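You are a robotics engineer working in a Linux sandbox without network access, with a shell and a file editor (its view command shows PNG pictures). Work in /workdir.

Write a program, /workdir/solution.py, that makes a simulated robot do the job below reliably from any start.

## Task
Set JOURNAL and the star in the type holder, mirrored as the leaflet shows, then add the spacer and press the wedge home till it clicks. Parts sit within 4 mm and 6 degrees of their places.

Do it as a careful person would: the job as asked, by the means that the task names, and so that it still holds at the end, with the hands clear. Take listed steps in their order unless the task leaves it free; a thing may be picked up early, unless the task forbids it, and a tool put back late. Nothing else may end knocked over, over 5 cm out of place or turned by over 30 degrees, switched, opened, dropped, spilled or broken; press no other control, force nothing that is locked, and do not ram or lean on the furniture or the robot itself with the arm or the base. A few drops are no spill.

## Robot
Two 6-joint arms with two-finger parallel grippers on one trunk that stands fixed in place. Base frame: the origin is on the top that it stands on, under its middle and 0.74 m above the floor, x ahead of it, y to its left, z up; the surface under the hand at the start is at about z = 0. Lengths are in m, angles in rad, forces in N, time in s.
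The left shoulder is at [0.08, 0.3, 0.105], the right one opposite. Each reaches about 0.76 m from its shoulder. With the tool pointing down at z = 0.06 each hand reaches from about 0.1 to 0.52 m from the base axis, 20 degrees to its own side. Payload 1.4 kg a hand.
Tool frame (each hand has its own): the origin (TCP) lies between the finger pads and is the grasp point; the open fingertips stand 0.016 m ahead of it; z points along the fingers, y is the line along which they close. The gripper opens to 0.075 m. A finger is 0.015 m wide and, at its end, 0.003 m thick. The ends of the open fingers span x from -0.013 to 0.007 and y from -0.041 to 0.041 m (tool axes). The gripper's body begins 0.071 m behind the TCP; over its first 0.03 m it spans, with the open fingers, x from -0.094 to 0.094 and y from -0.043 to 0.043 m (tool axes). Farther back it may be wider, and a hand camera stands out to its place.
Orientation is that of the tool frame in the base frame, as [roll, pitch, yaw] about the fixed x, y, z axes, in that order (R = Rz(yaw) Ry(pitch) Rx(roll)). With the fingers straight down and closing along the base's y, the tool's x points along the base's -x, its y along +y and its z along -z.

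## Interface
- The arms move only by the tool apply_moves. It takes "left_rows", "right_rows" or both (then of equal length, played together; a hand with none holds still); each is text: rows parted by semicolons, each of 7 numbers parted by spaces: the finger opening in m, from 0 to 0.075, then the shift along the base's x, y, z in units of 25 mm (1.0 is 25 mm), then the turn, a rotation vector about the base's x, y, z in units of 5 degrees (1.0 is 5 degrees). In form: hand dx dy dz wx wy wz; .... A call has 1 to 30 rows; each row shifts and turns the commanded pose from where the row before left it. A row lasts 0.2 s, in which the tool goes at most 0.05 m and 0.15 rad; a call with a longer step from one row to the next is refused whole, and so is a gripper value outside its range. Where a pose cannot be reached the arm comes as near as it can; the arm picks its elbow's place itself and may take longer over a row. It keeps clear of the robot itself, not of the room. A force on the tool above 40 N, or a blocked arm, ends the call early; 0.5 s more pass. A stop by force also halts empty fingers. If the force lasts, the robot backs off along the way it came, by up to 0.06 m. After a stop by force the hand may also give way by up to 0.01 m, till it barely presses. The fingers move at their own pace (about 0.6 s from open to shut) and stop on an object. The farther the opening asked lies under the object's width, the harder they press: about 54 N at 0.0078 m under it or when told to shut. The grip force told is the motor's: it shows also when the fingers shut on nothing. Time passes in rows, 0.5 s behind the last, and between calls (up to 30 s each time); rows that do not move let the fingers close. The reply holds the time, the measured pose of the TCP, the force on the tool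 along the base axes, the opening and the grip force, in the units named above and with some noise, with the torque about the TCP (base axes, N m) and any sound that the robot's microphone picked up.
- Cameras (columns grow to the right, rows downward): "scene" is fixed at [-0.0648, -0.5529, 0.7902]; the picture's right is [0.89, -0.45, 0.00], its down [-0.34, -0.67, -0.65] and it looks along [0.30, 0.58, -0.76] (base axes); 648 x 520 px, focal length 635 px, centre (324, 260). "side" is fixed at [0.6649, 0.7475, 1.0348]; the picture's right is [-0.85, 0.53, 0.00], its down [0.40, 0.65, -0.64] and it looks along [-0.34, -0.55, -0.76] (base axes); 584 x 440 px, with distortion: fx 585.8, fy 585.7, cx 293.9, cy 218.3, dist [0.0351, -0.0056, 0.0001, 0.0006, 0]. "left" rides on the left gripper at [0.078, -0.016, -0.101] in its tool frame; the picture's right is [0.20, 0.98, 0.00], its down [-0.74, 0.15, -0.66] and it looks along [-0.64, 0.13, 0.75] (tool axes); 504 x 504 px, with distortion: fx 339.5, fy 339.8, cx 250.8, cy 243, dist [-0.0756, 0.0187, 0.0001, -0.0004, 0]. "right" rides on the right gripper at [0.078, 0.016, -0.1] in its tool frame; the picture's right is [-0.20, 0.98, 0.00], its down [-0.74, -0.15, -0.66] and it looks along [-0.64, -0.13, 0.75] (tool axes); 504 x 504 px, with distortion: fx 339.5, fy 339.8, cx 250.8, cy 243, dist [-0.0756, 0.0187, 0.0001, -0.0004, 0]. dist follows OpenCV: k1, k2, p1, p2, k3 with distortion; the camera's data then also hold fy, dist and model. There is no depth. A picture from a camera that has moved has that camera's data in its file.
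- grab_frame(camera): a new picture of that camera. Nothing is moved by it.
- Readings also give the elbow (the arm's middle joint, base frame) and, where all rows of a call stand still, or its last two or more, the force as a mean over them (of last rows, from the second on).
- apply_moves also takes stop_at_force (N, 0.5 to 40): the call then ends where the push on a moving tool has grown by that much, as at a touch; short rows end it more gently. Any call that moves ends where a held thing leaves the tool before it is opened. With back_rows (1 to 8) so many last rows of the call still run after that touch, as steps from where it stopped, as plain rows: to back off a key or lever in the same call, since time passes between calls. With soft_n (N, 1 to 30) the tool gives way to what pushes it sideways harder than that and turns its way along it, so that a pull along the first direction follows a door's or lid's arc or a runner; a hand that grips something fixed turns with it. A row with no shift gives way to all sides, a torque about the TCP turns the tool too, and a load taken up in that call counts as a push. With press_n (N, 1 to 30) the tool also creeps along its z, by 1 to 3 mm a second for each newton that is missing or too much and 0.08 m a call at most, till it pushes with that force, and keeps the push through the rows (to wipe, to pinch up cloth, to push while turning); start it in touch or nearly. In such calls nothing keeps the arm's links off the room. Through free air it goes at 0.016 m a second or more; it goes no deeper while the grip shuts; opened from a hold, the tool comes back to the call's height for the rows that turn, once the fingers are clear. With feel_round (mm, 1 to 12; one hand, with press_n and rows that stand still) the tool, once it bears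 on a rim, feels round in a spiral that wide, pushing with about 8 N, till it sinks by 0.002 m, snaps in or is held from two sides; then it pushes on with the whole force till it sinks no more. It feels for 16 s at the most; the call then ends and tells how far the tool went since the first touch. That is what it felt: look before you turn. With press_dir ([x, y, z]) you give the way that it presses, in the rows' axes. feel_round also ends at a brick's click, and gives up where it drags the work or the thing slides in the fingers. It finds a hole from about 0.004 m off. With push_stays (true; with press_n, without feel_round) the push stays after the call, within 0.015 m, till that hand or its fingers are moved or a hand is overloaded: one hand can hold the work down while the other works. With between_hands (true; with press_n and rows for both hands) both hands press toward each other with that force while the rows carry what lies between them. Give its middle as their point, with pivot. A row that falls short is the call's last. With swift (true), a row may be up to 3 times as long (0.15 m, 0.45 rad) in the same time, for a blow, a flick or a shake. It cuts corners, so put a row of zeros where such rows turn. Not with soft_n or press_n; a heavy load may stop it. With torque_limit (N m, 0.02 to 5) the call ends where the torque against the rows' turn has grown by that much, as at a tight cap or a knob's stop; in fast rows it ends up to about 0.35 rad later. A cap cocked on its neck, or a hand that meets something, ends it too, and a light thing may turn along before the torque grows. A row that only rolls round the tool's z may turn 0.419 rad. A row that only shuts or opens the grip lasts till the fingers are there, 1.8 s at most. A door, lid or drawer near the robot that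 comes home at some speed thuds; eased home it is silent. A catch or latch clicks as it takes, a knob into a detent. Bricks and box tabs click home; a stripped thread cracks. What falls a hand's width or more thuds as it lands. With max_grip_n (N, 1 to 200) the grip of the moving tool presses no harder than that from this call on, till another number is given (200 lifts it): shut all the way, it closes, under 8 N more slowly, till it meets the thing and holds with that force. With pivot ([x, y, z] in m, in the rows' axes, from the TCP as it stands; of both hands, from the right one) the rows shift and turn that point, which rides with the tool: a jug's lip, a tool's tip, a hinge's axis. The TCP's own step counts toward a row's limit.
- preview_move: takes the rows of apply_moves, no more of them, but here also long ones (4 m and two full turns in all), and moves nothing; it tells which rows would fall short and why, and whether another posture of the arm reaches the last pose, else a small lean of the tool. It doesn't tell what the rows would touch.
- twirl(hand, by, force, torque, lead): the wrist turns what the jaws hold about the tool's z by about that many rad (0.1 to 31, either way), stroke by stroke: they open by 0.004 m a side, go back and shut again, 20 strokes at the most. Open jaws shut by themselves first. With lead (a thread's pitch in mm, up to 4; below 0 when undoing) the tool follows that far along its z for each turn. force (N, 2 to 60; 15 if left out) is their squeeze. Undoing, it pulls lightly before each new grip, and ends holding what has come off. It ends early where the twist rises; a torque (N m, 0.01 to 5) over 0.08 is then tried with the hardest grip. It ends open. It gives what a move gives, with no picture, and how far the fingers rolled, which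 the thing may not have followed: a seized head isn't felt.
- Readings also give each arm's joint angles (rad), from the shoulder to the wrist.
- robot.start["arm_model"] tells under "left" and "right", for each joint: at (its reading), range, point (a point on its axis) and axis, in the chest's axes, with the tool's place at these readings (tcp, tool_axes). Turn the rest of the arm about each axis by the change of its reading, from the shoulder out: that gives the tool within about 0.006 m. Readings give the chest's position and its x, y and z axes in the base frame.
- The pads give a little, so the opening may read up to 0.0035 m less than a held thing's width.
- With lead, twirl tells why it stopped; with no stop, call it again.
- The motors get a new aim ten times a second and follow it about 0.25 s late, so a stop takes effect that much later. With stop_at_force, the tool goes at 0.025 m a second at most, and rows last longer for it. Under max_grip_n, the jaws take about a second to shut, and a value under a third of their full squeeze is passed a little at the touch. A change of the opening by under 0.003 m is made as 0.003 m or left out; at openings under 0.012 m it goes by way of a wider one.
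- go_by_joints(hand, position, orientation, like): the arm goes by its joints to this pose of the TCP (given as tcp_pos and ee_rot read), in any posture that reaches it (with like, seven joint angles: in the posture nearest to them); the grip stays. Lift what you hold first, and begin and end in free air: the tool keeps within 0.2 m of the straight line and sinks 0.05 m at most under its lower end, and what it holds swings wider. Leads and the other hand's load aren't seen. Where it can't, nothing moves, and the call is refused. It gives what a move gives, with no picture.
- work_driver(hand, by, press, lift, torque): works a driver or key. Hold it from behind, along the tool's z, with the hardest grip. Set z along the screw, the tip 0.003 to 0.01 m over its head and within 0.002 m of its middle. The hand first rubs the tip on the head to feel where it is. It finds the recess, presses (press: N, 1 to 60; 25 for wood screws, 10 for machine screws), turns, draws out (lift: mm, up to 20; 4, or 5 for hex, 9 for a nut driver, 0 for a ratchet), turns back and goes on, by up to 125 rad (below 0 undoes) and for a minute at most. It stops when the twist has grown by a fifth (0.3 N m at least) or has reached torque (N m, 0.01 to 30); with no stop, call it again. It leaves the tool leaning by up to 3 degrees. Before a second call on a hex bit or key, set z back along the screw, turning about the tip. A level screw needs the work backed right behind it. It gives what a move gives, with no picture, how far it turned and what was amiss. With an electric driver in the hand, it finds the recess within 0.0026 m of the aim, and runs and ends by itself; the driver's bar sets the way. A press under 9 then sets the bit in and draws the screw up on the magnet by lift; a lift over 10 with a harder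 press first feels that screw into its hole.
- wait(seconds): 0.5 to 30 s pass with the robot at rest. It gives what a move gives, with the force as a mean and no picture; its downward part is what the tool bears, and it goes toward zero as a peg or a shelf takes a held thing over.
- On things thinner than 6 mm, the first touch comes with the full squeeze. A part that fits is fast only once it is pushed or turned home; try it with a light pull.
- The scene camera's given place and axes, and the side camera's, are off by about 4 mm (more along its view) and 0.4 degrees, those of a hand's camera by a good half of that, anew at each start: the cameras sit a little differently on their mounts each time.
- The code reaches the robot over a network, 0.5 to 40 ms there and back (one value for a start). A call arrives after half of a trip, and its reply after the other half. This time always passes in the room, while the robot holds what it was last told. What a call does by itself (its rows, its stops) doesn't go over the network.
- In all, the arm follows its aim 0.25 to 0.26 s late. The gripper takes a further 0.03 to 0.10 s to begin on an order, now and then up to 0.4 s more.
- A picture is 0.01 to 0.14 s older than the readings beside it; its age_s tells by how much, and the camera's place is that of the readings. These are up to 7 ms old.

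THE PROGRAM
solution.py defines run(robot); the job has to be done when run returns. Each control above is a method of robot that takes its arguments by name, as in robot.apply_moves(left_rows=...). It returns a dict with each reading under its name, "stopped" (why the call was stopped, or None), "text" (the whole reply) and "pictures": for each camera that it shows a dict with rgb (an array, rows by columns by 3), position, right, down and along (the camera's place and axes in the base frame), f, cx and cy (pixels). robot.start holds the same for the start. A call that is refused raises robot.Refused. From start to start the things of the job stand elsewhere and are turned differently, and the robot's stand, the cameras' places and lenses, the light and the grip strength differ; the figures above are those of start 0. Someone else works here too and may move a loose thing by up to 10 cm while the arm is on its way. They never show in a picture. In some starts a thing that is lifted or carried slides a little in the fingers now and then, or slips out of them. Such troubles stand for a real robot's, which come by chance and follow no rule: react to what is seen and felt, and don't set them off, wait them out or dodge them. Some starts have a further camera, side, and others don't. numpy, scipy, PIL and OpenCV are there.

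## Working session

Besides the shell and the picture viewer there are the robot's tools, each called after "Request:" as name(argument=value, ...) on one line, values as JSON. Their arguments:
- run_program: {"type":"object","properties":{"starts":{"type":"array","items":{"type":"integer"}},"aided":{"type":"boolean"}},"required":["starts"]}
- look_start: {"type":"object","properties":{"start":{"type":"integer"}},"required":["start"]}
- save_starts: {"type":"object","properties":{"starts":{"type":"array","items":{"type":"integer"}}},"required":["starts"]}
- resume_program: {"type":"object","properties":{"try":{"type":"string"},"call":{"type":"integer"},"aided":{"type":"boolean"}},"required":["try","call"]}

Start 0 reads:
time: 0.0
left_tcp_pos: [0.3966, 0.2971, 0.11]
left_ee_rot: [-3.138, -0.026, -3.14]
left_force: [0.0, -0.2, 0.0]
left_moment: [0.02, -0.02, 0.01]
left_grip_width: 0.075
left_finger_force: 0.0
left_joint angles: [0.005, 0.45, 0.0, 1.337, 1.382, 1.567, 0.009]
left_elbow: [0.1951, 0.2989, 0.3431]
right_tcp_pos: [0.3972, -0.2965, 0.118]
right_ee_rot: [3.138, -0.037, 3.14]
right_force: [-0.6, -0.4, 0.2]
right_moment: [-0.01, 0.0, 0.02]
right_grip_width: 0.075
right_finger_force: 0.1
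right_joint angles: [0.007, 0.464, 0.0, 1.286, 1.428, 1.567, 0.009]
right_elbow: [0.1979, -0.2991, 0.341]
chest position: [-0.0001, 0.0001, 0.1054]
chest axes: [[1.0, 0.0, 0.0], [0.0, 1.0, 0.0], [0.0, 0.0, 1.0]]
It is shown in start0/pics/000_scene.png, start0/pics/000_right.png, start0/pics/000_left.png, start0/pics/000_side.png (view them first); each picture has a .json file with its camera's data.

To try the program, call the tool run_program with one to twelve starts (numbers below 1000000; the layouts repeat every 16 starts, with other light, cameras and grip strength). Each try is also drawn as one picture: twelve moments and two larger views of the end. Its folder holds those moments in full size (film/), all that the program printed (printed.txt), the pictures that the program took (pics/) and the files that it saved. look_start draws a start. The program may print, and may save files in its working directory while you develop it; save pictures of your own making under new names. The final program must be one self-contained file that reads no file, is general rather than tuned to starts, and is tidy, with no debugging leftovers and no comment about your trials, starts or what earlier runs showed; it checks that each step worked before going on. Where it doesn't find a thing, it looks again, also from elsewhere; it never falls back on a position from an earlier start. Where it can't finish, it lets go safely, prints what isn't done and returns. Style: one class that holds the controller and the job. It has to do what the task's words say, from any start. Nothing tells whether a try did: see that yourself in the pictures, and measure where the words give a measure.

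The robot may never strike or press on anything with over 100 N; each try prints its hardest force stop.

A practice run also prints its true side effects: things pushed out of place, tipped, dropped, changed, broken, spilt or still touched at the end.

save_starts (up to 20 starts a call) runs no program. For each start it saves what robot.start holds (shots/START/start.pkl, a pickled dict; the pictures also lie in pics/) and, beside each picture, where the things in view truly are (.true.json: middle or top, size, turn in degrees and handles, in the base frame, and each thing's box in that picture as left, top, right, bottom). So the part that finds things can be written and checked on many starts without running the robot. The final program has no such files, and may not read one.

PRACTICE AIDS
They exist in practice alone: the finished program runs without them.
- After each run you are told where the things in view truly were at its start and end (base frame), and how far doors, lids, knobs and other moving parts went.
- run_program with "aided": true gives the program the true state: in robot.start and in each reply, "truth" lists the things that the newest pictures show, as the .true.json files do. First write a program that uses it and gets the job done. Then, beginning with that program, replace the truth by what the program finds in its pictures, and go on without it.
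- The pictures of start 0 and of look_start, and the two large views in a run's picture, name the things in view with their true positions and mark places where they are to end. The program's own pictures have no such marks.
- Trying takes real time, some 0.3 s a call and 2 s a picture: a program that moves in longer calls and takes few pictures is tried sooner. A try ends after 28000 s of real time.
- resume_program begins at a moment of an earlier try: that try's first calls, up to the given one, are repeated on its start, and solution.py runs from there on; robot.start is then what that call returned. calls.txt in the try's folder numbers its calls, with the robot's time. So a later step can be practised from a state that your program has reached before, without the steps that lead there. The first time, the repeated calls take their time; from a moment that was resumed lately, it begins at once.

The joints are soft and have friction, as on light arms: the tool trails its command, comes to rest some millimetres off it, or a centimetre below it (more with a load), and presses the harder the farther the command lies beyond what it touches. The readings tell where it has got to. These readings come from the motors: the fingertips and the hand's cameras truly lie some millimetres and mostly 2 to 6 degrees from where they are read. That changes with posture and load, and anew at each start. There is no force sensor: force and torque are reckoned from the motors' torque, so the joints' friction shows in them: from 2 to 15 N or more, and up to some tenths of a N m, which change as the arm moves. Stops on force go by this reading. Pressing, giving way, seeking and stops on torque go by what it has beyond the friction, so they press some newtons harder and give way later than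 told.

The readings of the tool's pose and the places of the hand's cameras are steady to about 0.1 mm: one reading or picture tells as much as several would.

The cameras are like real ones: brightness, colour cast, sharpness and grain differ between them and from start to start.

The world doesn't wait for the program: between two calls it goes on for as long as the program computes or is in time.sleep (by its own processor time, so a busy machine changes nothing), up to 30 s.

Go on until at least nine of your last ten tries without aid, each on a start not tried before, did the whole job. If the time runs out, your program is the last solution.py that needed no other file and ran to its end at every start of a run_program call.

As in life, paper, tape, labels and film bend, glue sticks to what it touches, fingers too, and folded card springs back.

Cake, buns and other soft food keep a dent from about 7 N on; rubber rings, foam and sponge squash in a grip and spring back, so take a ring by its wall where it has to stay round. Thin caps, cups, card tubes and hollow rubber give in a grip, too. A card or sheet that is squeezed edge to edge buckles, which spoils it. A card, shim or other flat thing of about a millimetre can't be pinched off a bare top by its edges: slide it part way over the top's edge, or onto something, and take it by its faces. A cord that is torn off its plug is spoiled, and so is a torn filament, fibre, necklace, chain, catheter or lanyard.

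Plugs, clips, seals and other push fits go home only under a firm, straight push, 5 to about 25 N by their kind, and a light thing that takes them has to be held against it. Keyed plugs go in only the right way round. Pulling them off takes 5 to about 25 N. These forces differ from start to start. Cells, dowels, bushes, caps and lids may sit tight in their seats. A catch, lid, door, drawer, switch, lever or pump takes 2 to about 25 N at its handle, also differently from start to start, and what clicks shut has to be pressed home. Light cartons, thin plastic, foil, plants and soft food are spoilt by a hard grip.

```bash
cd /workdir; ls -laR . | head -50; cat start0/pics/*.json; nproc; python3 -V
```

```text
.:
total 16
drwxr-xr-x  4 agent agent 4096 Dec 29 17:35 .
drwxr-xr-x 22 root  root  4096 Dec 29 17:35 ..
drwxr-xr-x  2 agent agent 4096 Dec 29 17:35 pics
drwxr-xr-x  3 agent agent 4096 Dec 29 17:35 start0

./pics:
total 8
drwxr-xr-x 2 agent agent 4096 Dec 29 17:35 .
drwxr-xr-x 4 agent agent 4096 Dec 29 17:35 ..

./start0:
total 12
drwxr-xr-x 3 agent agent 4096 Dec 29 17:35 .
drwxr-xr-x 4 agent agent 4096 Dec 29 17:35 ..
drwxr-xr-x 2 agent agent 4096 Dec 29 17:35 pics

./start0/pics:
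total 1440
drwxr-xr-x 2 agent agent   4096 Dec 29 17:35 .
drwxr-xr-x 3 agent agent   4096 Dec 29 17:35 ..
-rw-r--r-- 1 agent agent    277 Jan  1  1970 000_left.json
-rw-r--r-- 1 agent agent 296792 Jan  1  1970 000_left.png
-rw-r--r-- 1 agent agent    280 Jan  1  1970 000_right.json
-rw-r--r-- 1 agent agent 315977 Jan  1  1970 000_right.png
-rw-r--r-- 1 agent agent    199 Jan  1  1970 000_scene.json
-rw-r--r-- 1 agent agent 506601 Jan  1  1970 000_scene.png
-rw-r--r-- 1 agent agent    275 Jan  1  1970 000_side.json
-rw-r--r-- 1 agent agent 319773 Jan  1  1970 000_side.png
{"position": [0.3208, 0.2809, 0.2131], "right": [-0.2057, 0.9786, 0.0045], "down": [0.7554, 0.1558, 0.6365], "along": [0.6222, 0.1343, -0.7712], "f": 339.5, "cx": 250.8, "cy": 243.0, "fy": 339.8, "dist": [-0.0756, 0.0187, 0.0001, -0.0004, 0], "model": "radial", "age_s": 0.139}{"position": [0.3235, -0.2809, 0.2206], "right": [0.2043, 0.9789, -0.0018], "down": [0.7609, -0.1577, 0.6294], "along": [0.6158, -0.1299, -0.7771], "f": 339.5, "cx": 250.8, "cy": 243.0, "fy": 339.8, "dist": [-0.0756, 0.0187, 0.0001, -0.0004, 0], "model": "radial", "age_s": 0.131}{"position": [-0.0648, -0.5529, 0.7902], "right": [0.8919, -0.4522, 0.0], "down": [-0.342, -0.6744, -0.6544], "along": [0.2959, 0.5836, -0.7562], "f": 634.6, "cx": 324.0, "cy": 260.0, "age_s": 0.111}{"position": [0.6649, 0.7475, 1.0348], "right": [-0.8507, 0.5257, 0.0], "down": [0.4018, 0.6502, -0.6448], "along": [-0.3389, -0.5485, -0.7644], "f": 585.8, "cx": 293.9, "cy": 218.3, "fy": 585.7, "dist": [0.0351, -0.0056, 0.0001, 0.0006, 0], "model": "radial", "age_s": 0.12}2
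Python 3.13.15
```

View /workdir/start0/pics/000_scene.png

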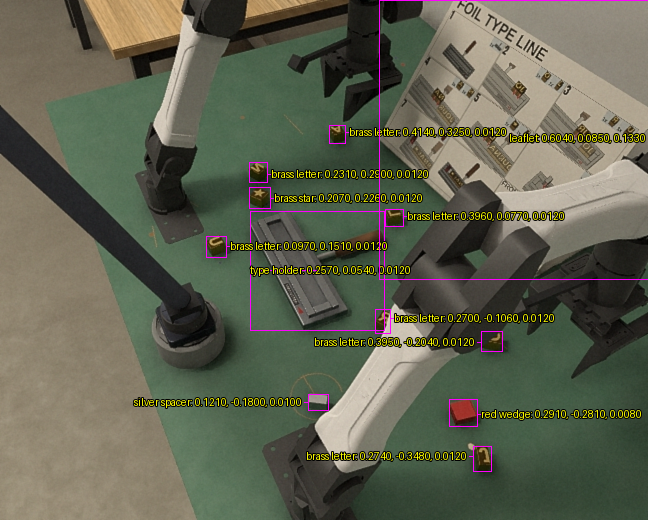

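View /workdir/start0/pics/000_right.png

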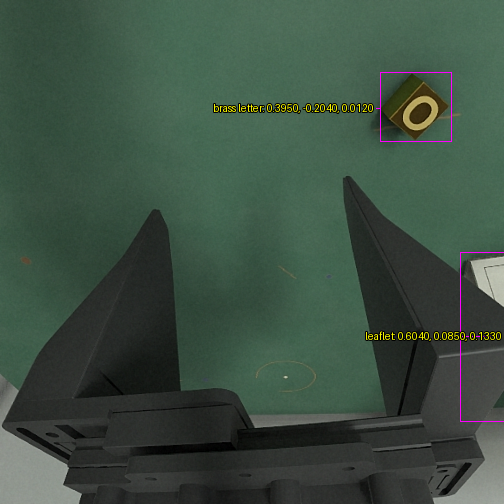

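View /workdir/start0/pics/000_left.png

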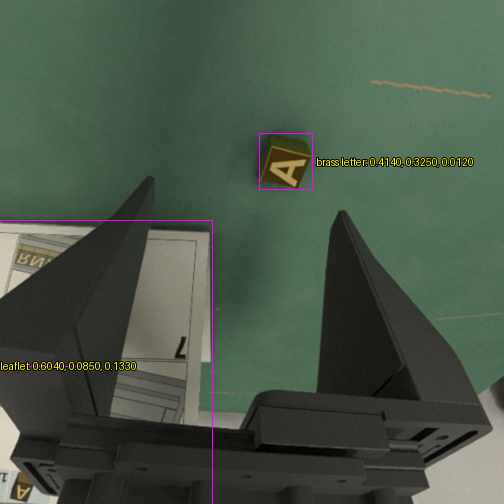

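View /workdir/start0/pics/000_side.png

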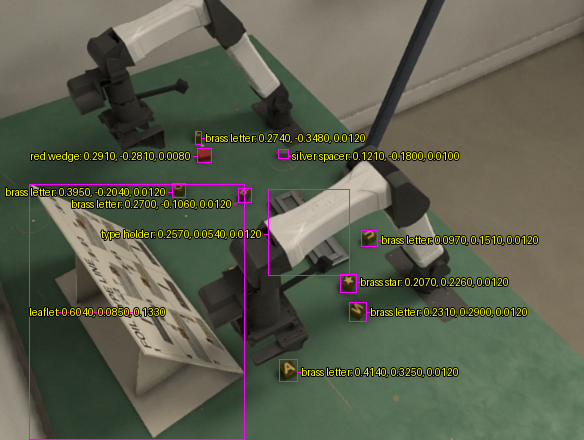

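Request:
save_starts(starts=[0,1,2,3,4,5,6,7,8,9,10,11,12,13,14,15])

```text
shots/0: start.pkl, pics/000_scene.true.json, pics/000_right.true.json, pics/000_left.true.json, pics/000_side.true.json
shots/1: start.pkl, pics/000_scene.true.json, pics/000_right.true.json, pics/000_left.true.json, pics/000_side.true.json
shots/2: start.pkl, pics/000_scene.true.json, pics/000_right.true.json, pics/000_left.true.json, pics/000_side.true.json
shots/3: start.pkl, pics/000_scene.true.json, pics/000_right.true.json, pics/000_left.true.json, pics/000_side.true.json
shots/4: start.pkl, pics/000_scene.true.json, pics/000_right.true.json, pics/000_left.true.json, pics/000_side.true.json
shots/5: start.pkl, pics/000_scene.true.json, pics/000_right.true.json, pics/000_left.true.json, pics/000_side.true.json
shots/6: start.pkl, pics/000_scene.true.json, pics/000_right.true.json, pics/000_left.true.json, pics/000_side.true.json
shots/7: start.pkl, pics/000_scene.true.json, pics/000_right.true.json, pics/000_left.true.json, pics/000_side.true.json
shots/8: start.pkl, pics/000_scene.true.json, pics/000_right.true.json, pics/000_left.true.json, pics/000_side.true.json
shots/9: start.pkl, pics/000_scene.true.json, pics/000_right.true.json, pics/000_left.true.json, pics/000_side.true.json
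shots/10: start.pkl, pics/000_scene.true.json, pics/000_right.true.json, pics/000_left.true.json, pics/000_side.true.json
shots/11: start.pkl, pics/000_scene.true.json, pics/000_right.true.json, pics/000_left.true.json, pics/000_side.true.json
shots/12: start.pkl, pics/000_scene.true.json, pics/000_right.true.json, pics/000_left.true.json, pics/000_side.true.json
shots/13: start.pkl, pics/000_scene.true.json, pics/000_right.true.json, pics/000_left.true.json, pics/000_side.true.json
start 14: the simulator could not run this start; take another
shots/15: start.pkl, pics/000_scene.true.json, pics/000_right.true.json, pics/000_left.true.json, pics/000_side.true.json
```

Request:
look_start(start=1)

```text
time: 0.0
left_tcp_pos: [0.3942, 0.297, 0.1115]
left_ee_rot: [-3.138, -0.035, -3.138]
left_force: [0.2, -0.9, -0.7]
left_moment: [0.0, 0.0, 0.01]
left_grip_width: 0.0749
left_finger_force: 0.0
left_joint angles: [0.007, 0.449, 0.0, 1.333, 1.395, 1.567, 0.009]
left_elbow: [0.1949, 0.299, 0.343]
right_tcp_pos: [0.3977, -0.2968, 0.1177]
right_ee_rot: [3.136, -0.035, -3.126]
right_force: [-0.1, 0.4, -0.4]
right_moment: [0.02, 0.0, -0.01]
right_grip_width: 0.0749
right_finger_force: 0.1
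right_joint angles: [0.007, 0.464, 0.0, 1.286, 1.426, 1.566, -0.009]
right_elbow: [0.1979, -0.2991, 0.3411]
chest position: [0.0001, -0.0002, 0.1051]
chest axes: [[1.0, 0.0, 0.0], [0.0, 1.0, 0.0], [0.0, 0.0, 1.0]]
pictures: runs/002_start1/pics/000_scene.png, runs/002_start1/pics/000_right.png, runs/002_start1/pics/000_left.png, runs/002_start1/pics/000_side.png
```

```bash
cd /workdir; ls shots/0 shots/0/pics; cat shots/0/pics/000_scene.true.json; python3 -c "
import pickle
s=pickle.load(open('shots/0/start.pkl','rb'))
for k,v in s.items():
    if k=='pictures':
        for c,p in v.items(): print(c,{a:(b.shape if hasattr(b,'shape') and b.size>20 else b) for a,b in p.items()})
    else: print(k,repr(v))
"; pip list 2>/dev/null
```

```text
shots/0:
pics
start.pkl

shots/0/pics:
000_left.json
000_left.png
000_left.true.json
000_right.json
000_right.png
000_right.true.json
000_scene.json
000_scene.png
000_scene.true.json
000_side.json
000_side.png
000_side.true.json
{"time_s": 0.0, "things": [{"name": "type holder", "centre": [0.257, 0.054, 0.012], "size": [0.234, 0.192, 0.023], "yaw": -92.0, "tilt": 0, "foot_top_z": [0.0, 0.023], "box": [250, 211, 384, 330]}, {"name": "brass letter", "centre": [0.274, -0.348, 0.012], "size": [0.015, 0.025, 0.023], "yaw": 154.0, "tilt": 0, "foot_top_z": [0.0, 0.023], "box": [473, 446, 491, 471]}, {"name": "brass letter", "centre": [0.395, -0.204, 0.012], "size": [0.022, 0.025, 0.023], "yaw": -131.0, "tilt": 0, "foot_top_z": [0.0, 0.023], "box": [481, 331, 502, 351]}, {"name": "brass letter", "centre": [0.097, 0.151, 0.012], "size": [0.02, 0.025, 0.023], "yaw": -86.0, "tilt": 0, "foot_top_z": [0.0, 0.023], "box": [206, 236, 226, 257]}, {"name": "brass letter", "centre": [0.27, -0.106, 0.012], "size": [0.019, 0.025, 0.023], "yaw": -58.0, "tilt":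 0, "foot_top_z": [0.0, 0.023], "box": [375, 309, 390, 333]}, {"name": "brass letter", "centre": [0.231, 0.29, 0.012], "size": [0.021, 0.025, 0.023], "yaw": -155.0, "tilt": 0, "foot_top_z": [0.0, 0.023], "box": [249, 162, 267, 182]}, {"name": "brass letter", "centre": [0.414, 0.325, 0.012], "size": [0.024, 0.025, 0.023], "yaw": 175.0, "tilt": 0, "foot_top_z": [0.0, 0.023], "box": [329, 125, 345, 143]}, {"name": "brass letter", "centre": [0.396, 0.077, 0.012], "size": [0.016, 0.025, 0.023], "yaw": -102.0, "tilt": 0, "foot_top_z": [0.0, 0.023], "box": [385, 209, 403, 226]}, {"name": "brass star", "centre": [0.207, 0.226, 0.012], "size": [0.025, 0.025, 0.023], "yaw": 34.0, "tilt": 0, "foot_top_z": [0.0, 0.023], "box": [249, 187, 270, 208]}, {"name": "silver spacer", "centre": [0.121, -0.18, 0.01], "size": [0.013, 0.025, 0.019], "yaw": -124.0, "tilt": 0, "foot_top_z": [0.0, 0.019], "box": [308, 394, 328, 410]}, {"name": "red wedge", "centre": [0.291, -0.281, 0.008], "size": [0.016, 0.025, 0.03], "yaw": -13.0, "tilt": 90, "foot_top_z": [0.0, 0.016], "box": [449, 399, 477, 426]}, {"name": "leaflet", "centre": [0.604, 0.085, 0.133], "size": [0.42, 0.193, 0.265], "yaw": -84.0, "tilt": 0, "foot_top_z": [0.0, 0.265], "box": [379, 0, 648, 279]}]}stopped None
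text 'time: 0.0\nleft_tcp_pos: [0.3966, 0.2971, 0.11]\nleft_ee_rot: [-3.138, -0.026, -3.14]\nleft_force: [0.0, -0.2, 0.0]\nleft_moment: [0.02, -0.02, 0.01]\nleft_grip_width: 0.075\nleft_finger_force: 0.0\nleft_joint angles: [0.005, 0.45, 0.0, 1.337, 1.382, 1.567, 0.009]\nleft_elbow: [0.1951, 0.2989, 0.3431]\nright_tcp_pos: [0.3972, -0.2965, 0.118]\nright_ee_rot: [3.138, -0.037, 3.14]\nright_force: [-0.6, -0.4, 0.2]\nright_moment: [-0.01, 0.0, 0.02]\nright_grip_width: 0.075\nright_finger_force: 0.1\nright_joint angles: [0.007, 0.464, 0.0, 1.286, 1.428, 1.567, 0.009]\nright_elbow: [0.1979, -0.2991, 0.341]\nchest position: [-0.0001, 0.0001, 0.1054]\nchest axes: [[1.0, 0.0, 0.0], [0.0, 1.0, 0.0], [0.0, 0.0, 1.0]]'
time 0.0
left_tcp_pos [0.3966, 0.2971, 0.11]
left_ee_rot [-3.138, -0.026, -3.14]
left_force [0.0, -0.2, 0.0]
left_moment [0.02, -0.02, 0.01]
left_grip_width 0.075
left_finger_force 0.0
left_joint angles [0.005, 0.45, 0.0, 1.337, 1.382, 1.567, 0.009]
left_elbow [0.1951, 0.2989, 0.3431]
right_tcp_pos [0.3972, -0.2965, 0.118]
right_ee_rot [3.138, -0.037, 3.14]
right_force [-0.6, -0.4, 0.2]
right_moment [-0.01, 0.0, 0.02]
right_grip_width 0.075
right_finger_force 0.1
right_joint angles [0.007, 0.464, 0.0, 1.286, 1.428, 1.567, 0.009]
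right_elbow [0.1979, -0.2991, 0.341]
chest position [-0.0001, 0.0001, 0.1054]
chest axes [[1.0, 0.0, 0.0], [0.0, 1.0, 0.0], [0.0, 0.0, 1.0]]
scene {'position': array([-0.0648, -0.5529,  0.7902]), 'right': array([ 0.8919, -0.4522,  0.    ]), 'down': array([-0.342 , -0.6744, -0.6544]), 'along': array([ 0.2959,  0.5836, -0.7562]), 'f': 634.6, 'cx': 324.0, 'cy': 260.0, 'age_s': 0.111, 'rgb': (520, 648, 3)}
right {'position': array([ 0.3235, -0.2809,  0.2206]), 'right': array([ 0.2043,  0.9789, -0.0018]), 'down': array([ 0.7609, -0.1577,  0.6294]), 'along': array([ 0.6158, -0.1299, -0.7771]), 'f': 339.5, 'cx': 250.8, 'cy': 243.0, 'fy': 339.8, 'dist': array([-0.0756,  0.0187,  0.0001, -0.0004,  0.    ]), 'model': 'radial', 'age_s': 0.131, 'rgb': (504, 504, 3)}
left {'position': array([0.3208, 0.2809, 0.2131]), 'right': array([-0.2057,  0.9786,  0.0045]), 'down': array([0.7554, 0.1558, 0.6365]), 'along': array([ 0.6222,  0.1343, -0.7712]), 'f': 339.5, 'cx': 250.8, 'cy': 243.0, 'fy': 339.8, 'dist': array([-0.0756,  0.0187,  0.0001, -0.0004,  0.    ]), 'model': 'radial', 'age_s': 0.139, 'rgb': (504, 504, 3)}
side {'position': array([0.6649, 0.7475, 1.0348]), 'right': array([-0.8507,  0.5257,  0.    ]), 'down': array([ 0.4018,  0.6502, -0.6448]), 'along': array([-0.3389, -0.5485, -0.7644]), 'f': 585.8, 'cx': 293.9, 'cy': 218.3, 'fy': 585.7, 'dist': array([ 0.0351, -0.0056,  0.0001,  0.0006,  0.    ]), 'model': 'radial', 'age_s': 0.12, 'rgb': (440, 584, 3)}
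arm_model {'left': {'at': [0.00593, 0.44942, 0.0, 1.33745, 1.38178, 1.56731, 0.00785], 'range': [[-2.58309, 3.01942], [-1.53589, 2.05949], [0.0, 0.0], [0.03491, 3.05433], [-1.53589, 1.53589], [0.03491, 3.10669], [-2.05949, 2.05949]], 'point': [[0.06, 0.3, -0.0409], [0.08, 0.2999, 0.0], [0.08, 0.2999, 0.0], [0.1947, 0.2992, 0.2378], [0.4469, 0.2977, 0.2439], [0.4844, 0.2975, 0.1689], [0.4439, 0.2976, 0.1346]], 'axis': [[0.0, 0.0, -1.0], [0.006, 1.0, 0.0], [0.0, 0.0, 0.0], [0.006, 1.0, 0.0], [0.006, 1.0, 0.0], [0.9996, -0.006, -0.027], [0.027, 0.0034, 0.9996]], 'slides': [False, False, False, False, False, False, False], 'tcp': [0.3964, 0.2971, 0.0049], 'tool_axes': [[-0.9996, -0.0019, 0.027], [-0.002, 1.0, -0.0033], [-0.027, -0.0034, -0.9996]]}, 'right': {'at': [0.00716, 0.46443, 0.0, 1.28613, 1.42698, 1.56731, 0.00942], 'range': [[-2.58309, 3.01942], [-1.53589, 2.05949], [0.0, 0.0], [0.03491, 3.05433], [-1.53589, 1.53589], [0.03491, 3.10669], [-2.05949, 2.05949]], 'point': [[0.06, -0.3, -0.0409], [0.08, -0.2998, 0.0], [0.08, -0.2998, 0.0], [0.1982, -0.299, 0.2361], [0.45, -0.2972, 0.2513], [0.4868, -0.2969, 0.176], [0.4461, -0.2971, 0.1421]], 'axis': [[0.0, 0.0, 1.0], [-0.0072, 1.0, 0.0], [0.0, 0.0, 0.0], [-0.0072, 1.0, 0.0], [-0.0072, 1.0, 0.0], [-0.9993, -0.0072, 0.0358], [-0.0358, 0.0033, -0.9994]], 'slides': [False, False, False, False, False, False, False], 'tcp': [0.3974, -0.2966, 0.0128], 'tool_axes': [[-0.9994, 0.0023, 0.0358], [0.0024, 1.0, 0.0032], [-0.0358, 0.0033, -0.9994]]}}
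```

```bash
cd /workdir; mkdir -p tmp; python3 -c "
from PIL import Image
ims=[Image.open(f'shots/{i}/pics/000_scene.png') for i in range(16) if i!=14]
print([i.size for i in ims])
for j in range(0,15,6):
    W=Image.new('RGB',(648*3,520*2))
    for k,im in enumerate(ims[j:j+6]): W.paste(im,(648*(k%3),520*(k//3)))
    W.save(f'tmp/m{j}.png')
"
```

```text
[(648, 520), (648, 520), (648, 520), (648, 520), (648, 520), (648, 520), (648, 520), (648, 520), (648, 520), (648, 520), (648, 520), (648, 520), (648, 520), (648, 520), (648, 520)]
```

View /workdir/tmp/m0.png

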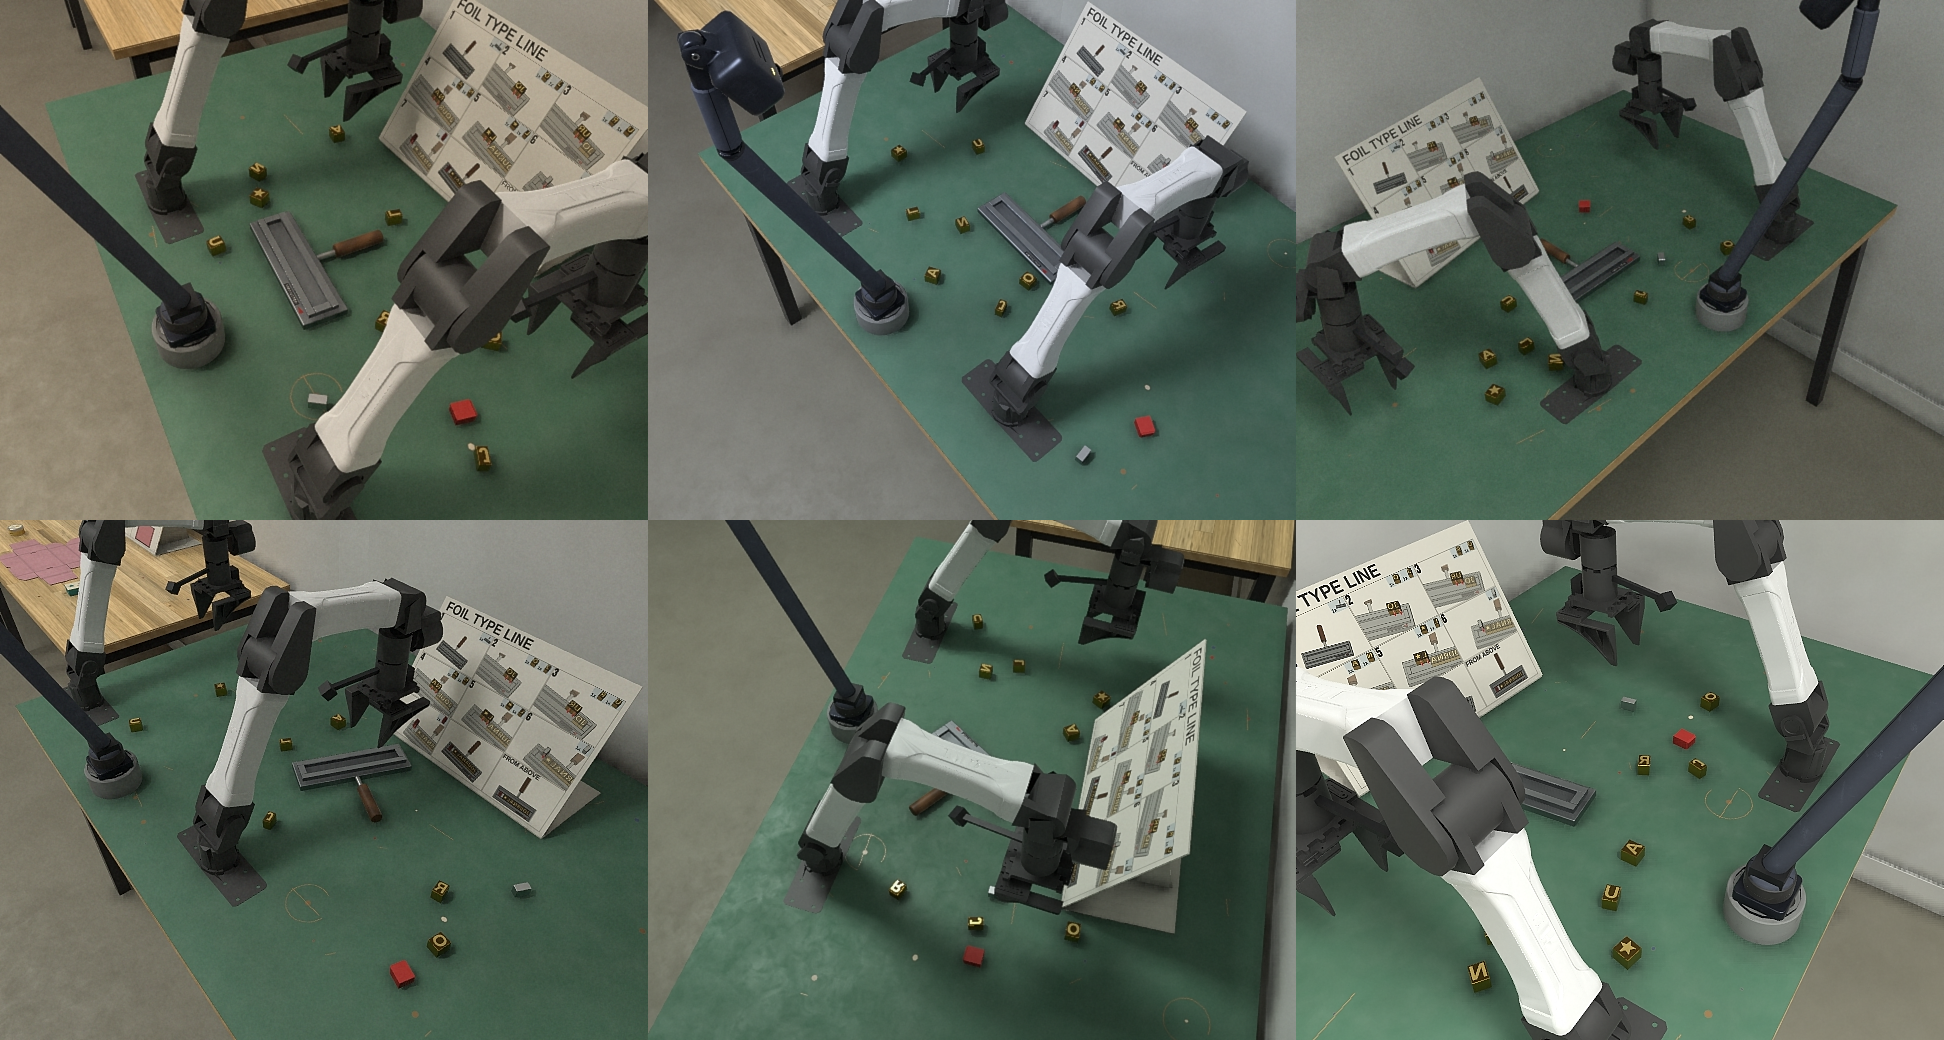

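View /workdir/tmp/m6.png

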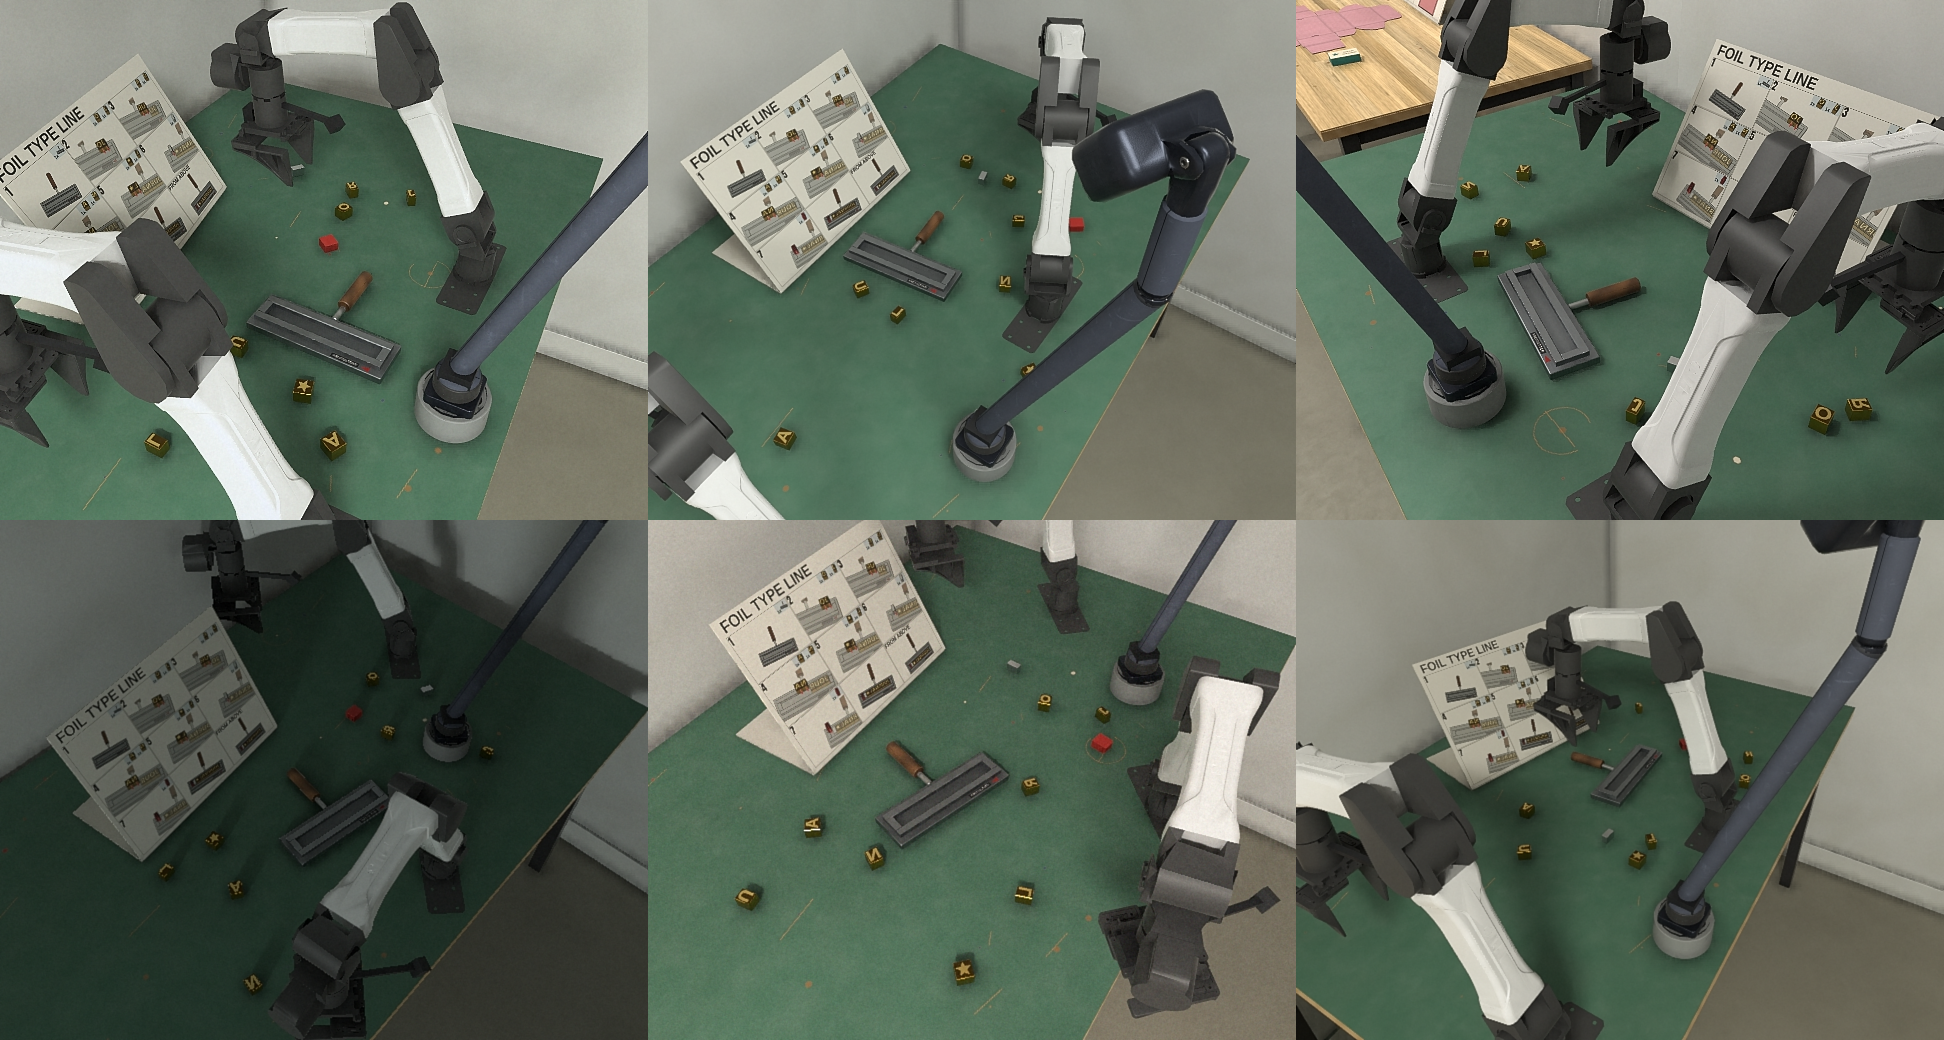

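```bash
cd /workdir; python3 -c "
import json,glob,pickle
for i in range(16):
    if i==14: continue
    th={}
    s=pickle.load(open(f'shots/{i}/start.pkl','rb'))
    print('---',i,[(c,s['pictures'][c]['rgb'].shape) for c in s['pictures']], s['pictures']['scene']['position'], s['pictures']['left']['f'])
    for f in glob.glob(f'shots/{i}/pics/*.true.json'):
        for t in json.load(open(f))['things']:
            th[tuple(t['centre'])]=t
    print(' | '.join(f\"{t['name'].split()[-1]} {t['centre'][0]},{t['centre'][1]} w{t['size'][0]} y{t['yaw']:.0f}\" for t in th.values()))
"
```

```text
--- 0 [('scene', (520, 648, 3)), ('right', (504, 504, 3)), ('left', (504, 504, 3)), ('side', (440, 584, 3))] [-0.0648 -0.5529  0.7902] 339.5
holder 0.257,0.054 w0.234 y-92 | letter 0.274,-0.348 w0.015 y154 | letter 0.395,-0.204 w0.022 y-131 | letter 0.097,0.151 w0.02 y-86 | letter 0.27,-0.106 w0.019 y-58 | letter 0.231,0.29 w0.021 y-155 | letter 0.414,0.325 w0.024 y175 | letter 0.396,0.077 w0.016 y-102 | star 0.207,0.226 w0.025 y34 | spacer 0.121,-0.18 w0.013 y-124 | wedge 0.291,-0.281 w0.016 y-13 | leaflet 0.604,0.085 w0.42 y-84
--- 1 [('scene', (520, 648, 3)), ('right', (504, 504, 3)), ('left', (504, 504, 3)), ('side', (440, 584, 3))] [-0.3216 -0.6461  1.1653] 339.5
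holder 0.389,-0.043 w0.234 y-92 | letter 0.176,-0.139 w0.015 y116 | letter 0.257,-0.126 w0.022 y-172 | letter 0.413,0.213 w0.02 y-14 | letter 0.35,-0.279 w0.019 y-106 | letter 0.245,0.062 w0.021 y-13 | letter 0.121,0.001 w0.024 y30 | letter 0.184,0.15 w0.016 y-111 | star 0.263,0.308 w0.025 y-86 | spacer 0.095,-0.442 w0.013 y100 | wedge 0.213,-0.473 w0.016 y-118 | leaflet 0.639,-0.005 w0.42 y-91
--- 2 [('scene', (520, 648, 3)), ('right', (504, 504, 3)), ('left', (504, 504, 3)), ('side', (440, 584, 3))] [-0.5537  0.8892  0.972 ] 339.5
holder 0.324,0.1 w0.234 y-90 | letter 0.14,0.081 w0.015 y-71 | letter 0.109,-0.17 w0.022 y155 | letter 0.318,0.277 w0.02 y4 | letter 0.23,-0.186 w0.019 y79 | letter 0.135,0.319 w0.021 y138 | letter 0.232,0.398 w0.024 y-100 | letter 0.204,0.329 w0.016 y-4 | star 0.156,0.443 w0.025 y17 | spacer 0.19,-0.041 w0.013 y48 | wedge 0.453,-0.07 w0.016 y-45
--- 3 [('scene', (520, 648, 3)), ('right', (504, 504, 3)), ('left', (504, 504, 3)), ('side', (440, 584, 3))] [-0.1746 -0.8803  0.7518] 339.5
holder 0.37,-0.317 w0.234 y157 | letter 0.174,-0.287 w0.015 y119 | letter 0.23,-0.654 w0.022 y85 | letter 0.105,0.135 w0.02 y-111 | letter 0.302,-0.589 w0.019 y-75 | letter 0.181,-0.11 w0.021 y-129 | letter 0.463,-0.135 w0.024 y-178 | letter 0.326,-0.127 w0.016 y-117 | star 0.324,0.14 w0.025 y-111 | spacer 0.41,-0.669 w0.013 y63 | wedge 0.155,-0.651 w0.016 y75 | leaflet 0.632,-0.411 w0.42 y-91
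--- 4 [('scene', (520, 648, 3)), ('right', (504, 504, 3)), ('left', (504, 504, 3)), ('side', (440, 584, 3))] [ 0.4823 -0.7914  1.129 ] 339.5
holder 0.233,-0.086 w0.234 y147 | letter 0.355,-0.344 w0.015 y107 | letter 0.513,-0.312 w0.022 y3 | letter 0.157,0.342 w0.02 y-153 | letter 0.21,-0.323 w0.019 y163 | letter 0.216,0.204 w0.021 y-89 | letter 0.423,0.095 w0.024 y128 | letter 0.279,0.238 w0.016 y105 | star 0.464,0.196 w0.025 y59 | spacer 0.373,-0.281 w0.013 y-89 | wedge 0.368,-0.398 w0.016 y-179 | leaflet 0.569,-0.059 w0.42 y-87
--- 5 [('scene', (520, 648, 3)), ('right', (504, 504, 3)), ('left', (504, 504, 3)), ('side', (440, 584, 3))] [-0.1271  0.5511  0.7267] 339.5
holder 0.408,0.044 w0.234 y8 | letter 0.197,-0.197 w0.015 y75 | letter 0.262,-0.371 w0.022 y-12 | letter 0.175,0.092 w0.02 y-162 | letter 0.274,-0.158 w0.019 y-153 | letter 0.244,0.275 w0.021 y-126 | letter 0.192,0.011 w0.024 y-89 | letter 0.274,0.218 w0.016 y49 | star 0.113,0.153 w0.025 y-102 | spacer 0.383,-0.287 w0.013 y100 | wedge 0.252,-0.255 w0.016 y174 | leaflet 0.688,-0.083 w0.42 y-95
--- 6 [('scene', (520, 648, 3)), ('right', (504, 504, 3)), ('left', (504, 504, 3)), ('side', (440, 584, 3))] [-0.0916  0.5834  0.7565] 339.5
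holder 0.219,-0.1 w0.234 y178 | letter 0.234,-0.449 w0.015 y-149 | letter 0.331,-0.347 w0.022 y-20 | letter 0.324,0.04 w0.02 y93 | letter 0.348,-0.42 w0.019 y44 | letter 0.292,0.172 w0.021 y72 | letter 0.118,0.129 w0.024 y63 | letter 0.324,0.234 w0.016 y89 | star 0.195,0.068 w0.025 y106 | spacer 0.48,-0.434 w0.013 y-39 | wedge 0.316,-0.25 w0.016 y-37 | leaflet 0.64,-0.097 w0.42 y-80
--- 7 [('scene', (520, 648, 3)), ('right', (504, 504, 3)), ('left', (504, 504, 3)), ('side', (440, 584, 3))] [-0.2084  0.3457  0.9542] 339.5
holder 0.352,-0.288 w0.234 y-173 | letter 0.213,-0.46 w0.015 y121 | letter 0.411,-0.556 w0.022 y-76 | letter 0.372,-0.135 w0.02 y152 | letter 0.294,-0.555 w0.019 y88 | letter 0.148,-0.301 w0.021 y-150 | letter 0.276,0.165 w0.024 y-77 | letter 0.275,-0.128 w0.016 y179 | star 0.007,-0.159 w0.025 y-30 | spacer 0.35,-0.532 w0.013 y-167 | wedge 0.109,-0.523 w0.016 y35
--- 8 [('scene', (520, 648, 3)), ('right', (504, 504, 3)), ('left', (504, 504, 3)), ('side', (440, 584, 3))] [-0.159  -0.5888  0.6899] 339.5
holder 0.217,0.064 w0.234 y-99 | letter 0.164,-0.151 w0.015 y117 | letter 0.347,-0.296 w0.022 y111 | letter 0.209,0.31 w0.02 y130 | letter 0.397,-0.313 w0.019 y59 | letter 0.212,0.454 w0.021 y-164 | letter 0.327,0.45 w0.024 y138 | letter 0.139,0.249 w0.016 y59 | star 0.226,0.222 w0.025 y-92 | spacer 0.256,-0.121 w0.013 y-151 | wedge 0.378,-0.13 w0.016 y-61 | leaflet 0.613,0.055 w0.42 y-83
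--- 9 [('scene', (520, 648, 3)), ('right', (504, 504, 3)), ('left', (504, 504, 3)), ('side', (440, 584, 3))] [0.322  0.9576 1.163 ] 339.5
holder 0.282,0.148 w0.234 y-145 | letter -0.08,0.038 w0.015 y60 | letter 0.143,-0.192 w0.022 y100 | letter 0.304,0.505 w0.02 y-67 | letter 0.124,-0.028 w0.019 y-120 | letter 0.412,0.521 w0.021 y-147 | letter 0.445,0.34 w0.024 y13 | letter 0.576,0.297 w0.016 y-35 | star 0.488,0.232 w0.025 y54 | spacer 0.023,-0.15 w0.013 y-70 | wedge 0.193,-0.091 w0.016 y-137 | leaflet 0.57,0.043 w0.42 y-128
--- 10 [('scene', (520, 648, 3)), ('right', (504, 504, 3)), ('left', (504, 504, 3)), ('side', (440, 584, 3))] [0.5186 0.9156 0.8714] 339.5
holder 0.454,0.157 w0.234 y-151 | letter 0.094,0.072 w0.015 y-155 | letter 0.193,0.017 w0.022 y152 | letter 0.75,0.347 w0.02 y54 | letter 0.276,0.218 w0.019 y-82 | letter 0.555,0.312 w0.021 y-162 | letter 0.646,0.231 w0.024 y-94 | letter 0.341,0.424 w0.016 y-115 | star 0.454,0.526 w0.025 y-179 | spacer 0.225,-0.102 w0.013 y-137 | wedge 0.119,0.141 w0.016 y125 | leaflet 0.565,-0.111 w0.42 y-133
--- 11 [('scene', (520, 648, 3)), ('right', (504, 504, 3)), ('left', (504, 504, 3)), ('side', (440, 584, 3))] [-0.2145  0.5592  0.7521] 339.5
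holder 0.37,-0.348 w0.234 y-86 | letter 0.448,-0.643 w0.015 y46 | letter 0.062,-0.461 w0.022 y-167 | letter 0.347,-0.008 w0.02 y129 | letter 0.091,-0.561 w0.019 y-148 | letter 0.372,0.119 w0.021 y-35 | letter 0.425,-0.112 w0.024 y6 | letter 0.15,-0.165 w0.016 y-135 | star 0.147,-0.106 w0.025 y-92 | spacer 0.234,-0.136 w0.013 y176 | wedge 0.254,-0.544 w0.016 y-46 | leaflet 0.641,-0.339 w0.42 y-102
--- 12 [('scene', (520, 648, 3)), ('right', (504, 504, 3)), ('left', (504, 504, 3)), ('side', (440, 584, 3))] [-0.2073 -0.6052  0.8456] 339.5
holder 0.36,0.073 w0.234 y-102 | letter 0.236,-0.448 w0.015 y-159 | letter 0.389,-0.325 w0.022 y145 | letter 0.318,0.272 w0.02 y146 | letter 0.071,-0.145 w0.019 y161 | letter 0.153,0.339 w0.021 y109 | letter 0.382,0.25 w0.024 y11 | letter 0.444,0.278 w0.016 y143 | star 0.068,0.15 w0.025 y6 | spacer 0.196,-0.03 w0.013 y-104 | wedge 0.268,-0.263 w0.016 y-10 | leaflet 0.663,0.076 w0.42 y-101
--- 13 [('scene', (520, 648, 3)), ('right', (504, 504, 3)), ('left', (504, 504, 3)), ('side', (440, 584, 3))] [-0.1257 -0.323   0.9624] 339.5
holder 0.344,0.317 w0.234 y-52 | letter 0.19,0.076 w0.015 y147 | letter 0.231,0.118 w0.022 y1 | letter 0.259,0.657 w0.02 y-98 | letter 0.329,-0.03 w0.019 y167 | letter 0.345,0.517 w0.021 y-179 | letter 0.238,0.61 w0.024 y-56 | letter 0.116,0.462 w0.016 y-24 | star 0.131,0.585 w0.025 y179 | spacer 0.42,0.073 w0.013 y97 | wedge 0.173,-0.017 w0.016 y147 | leaflet 0.631,0.194 w0.42 y-95
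--- 15 [('scene', (520, 648, 3)), ('right', (504, 504, 3)), ('left', (504, 504, 3)), ('side', (440, 584, 3))] [-0.1862  0.3113  0.9119] 339.5
holder 0.372,-0.107 w0.234 y-93 | letter 0.195,-0.514 w0.015 y140 | letter 0.272,-0.365 w0.022 y-43 | letter 0.379,0.22 w0.02 y-64 | letter 0.235,0.007 w0.019 y-120 | letter 0.326,0.225 w0.021 y108 | letter 0.273,0.214 w0.024 y44 | letter 0.344,0.082 w0.016 y-64 | star 0.103,0.02 w0.025 y71 | spacer 0.281,-0.28 w0.013 y-72 | wedge 0.122,-0.142 w0.016 y-179 | leaflet 0.639,0.036 w0.42 y-91
```

```bash
cd /workdir; python3 -c "
import json,glob,pickle
import numpy as np
for i in range(16):
    if i==14: continue
    s=pickle.load(open(f'shots/{i}/start.pkl','rb'))
    print(i,s['left_tcp_pos'],s['left_ee_rot'],s['right_tcp_pos'],s['right_ee_rot'],s['chest position'],s['arm_model']['left']['point'][0], s['pictures']['scene']['f'], s['pictures']['side']['position'], s['pictures']['right']['cx'])
"; python3 -c "
from PIL import Image
im=Image.open('shots/10/pics/000_scene.png').crop((50,0,310,260)).resize((1300,1300),Image.LANCZOS); im.save('tmp/a.png')"; python3 -c "import torch" ; python3 -c "import sklearn"; python3 -c "import mujoco";python3 -c "import cv2,scipy,numpy;print(cv2.__version__,scipy.__version__,numpy.__version__)"; which gcc g++; free -g; python3 -c "import matplotlib"
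```

```text
0 [0.3966, 0.2971, 0.11] [-3.138, -0.026, -3.14] [0.3972, -0.2965, 0.118] [3.138, -0.037, 3.14] [-0.0001, 0.0001, 0.1054] [0.06, 0.3, -0.0409] 634.6 [0.6649 0.7475 1.0348] 250.8
1 [0.3942, 0.297, 0.1115] [-3.138, -0.035, -3.138] [0.3977, -0.2968, 0.1177] [3.136, -0.035, -3.126] [0.0001, -0.0002, 0.1051] [0.06, 0.3, -0.0409] 714.3 [0.7127 0.1413 0.8899] 250.8
2 [0.2372, 0.6067, 0.1056] [3.124, 0.002, -3.135] [0.3984, -0.2968, 0.12] [3.138, -0.021, -3.141] [-0.0001, 0.0001, 0.1048] [0.06, 0.3, -0.0409] 714.3 [0.4865 0.8707 0.787 ] 250.8
3 [0.3964, 0.2968, 0.1105] [-3.138, -0.028, 3.142] [0.3974, -0.2969, 0.1185] [3.138, -0.035, -3.141] [0.0001, -0.0002, 0.1051] [0.06, 0.3, -0.0409] 550.4 [0.3916 0.6089 0.7519] 250.8
4 [0.3988, 0.2965, 0.109] [-3.138, -0.019, -3.141] [0.3953, -0.2964, 0.1198] [3.136, -0.046, 3.141] [-0.0, -0.0002, 0.1049] [0.06, 0.3, -0.0409] 714.3 [-0.0349  0.1642  0.9933] 250.8
5 [0.3959, 0.2971, 0.1103] [-3.138, -0.03, -3.14] [0.3975, -0.297, 0.1183] [3.138, -0.035, 3.14] [0.0001, 0.0001, 0.1049] [0.06, 0.3, -0.0409] 665.1 [-0.313   0.8592  1.4291] 250.8
6 [0.3969, 0.2966, 0.1094] [-3.135, -0.024, -3.141] [0.399, -0.2974, 0.1177] [3.14, -0.028, 3.14] [-0.0, 0.0, 0.1049] [0.06, 0.3, -0.0409] 661.8 [-0.0336 -0.7761  0.7565] 250.8
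7 [0.3969, 0.2969, 0.1093] [-3.136, -0.024, -3.14] [0.1882, -0.6284, 0.1168] [-3.128, 0.002, 3.138] [0.0001, 0.0, 0.105] [0.06, 0.3, -0.0409] 621.2 [0.4691 0.346  0.9561] 250.8
8 [0.3972, 0.2965, 0.11] [-3.136, -0.025, 3.142] [0.3967, -0.2962, 0.1188] [3.136, -0.041, -3.142] [0.0001, 0.0001, 0.1051] [0.06, 0.3, -0.0409] 666.4 [-0.0966  0.2198  1.0289] 250.8
9 [0.2435, 0.6045, 0.1086] [3.127, -0.002, -3.136] [0.3976, -0.2965, 0.1182] [3.136, -0.037, -3.142] [0.0, -0.0001, 0.1049] [0.06, 0.3, -0.0409] 694.2 [1.0318 0.3885 0.6884] 250.8
10 [0.1876, 0.6288, 0.1042] [3.126, -0.002, -3.138] [0.306, -0.2972, 0.1237] [3.138, -0.024, 3.14] [0.0002, -0.0002, 0.1051] [0.06, 0.3, -0.0409] 654.9 [-0.3767  0.1549  0.8714] 250.8
11 [0.3971, 0.2967, 0.1154] [-3.136, -0.026, 3.141] [0.3959, -0.2968, 0.1236] [3.136, -0.039, 3.141] [-0.0001, -0.0, 0.1049] [0.06, 0.3, -0.0409] 539.9 [0.6283 0.3632 0.928 ] 250.8
12 [0.3968, 0.2968, 0.1104] [-3.138, -0.024, 3.141] [0.3968, -0.297, 0.119] [3.14, -0.037, 3.142] [0.0001, 0.0001, 0.105] [0.06, 0.3, -0.0409] 575.2 [-0.2688  0.757   1.0879] 250.8
13 [0.3983, 0.2972, 0.1166] [-3.138, -0.019, -3.14] [0.3968, -0.2968, 0.1187] [3.138, -0.038, -3.142] [-0.0, 0.0001, 0.1048] [0.06, 0.3, -0.0409] 700.0 [-0.1384  0.2134  1.4767] 250.8
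15 [0.397, 0.2962, 0.11] [-3.136, -0.025, -3.142] [0.3972, -0.2967, 0.1184] [3.136, -0.037, -3.142] [0.0001, -0.0, 0.105] [0.06, 0.3, -0.0409] 691.1 [0.6245 0.2668 0.9118] 250.8
4.12.0 1.16.1 2.3.5
               total        used        free      shared  buff/cache   available
Mem:               3           0           3           0           0           3
Swap:              0           0           0Traceback (most recent call last):
  File "<string>", line 1, in <module>
    import torch
ModuleNotFoundError: No module named 'torch'
Traceback (most recent call last):
  File "<string>", line 1, in <module>
    import sklearn
ModuleNotFoundError: No module named 'sklearn'
which: no gcc in (/usr/local/sbin:/usr/local/bin:/usr/sbin:/usr/bin:/sbin:/bin)
which: no g++ in (/usr/local/sbin:/usr/local/bin:/usr/sbin:/usr/bin:/sbin:/bin)
Traceback (most recent call last):
  File "<string>", line 1, in <module>
    import matplotlib
ModuleNotFoundError: No module named 'matplotlib'
```

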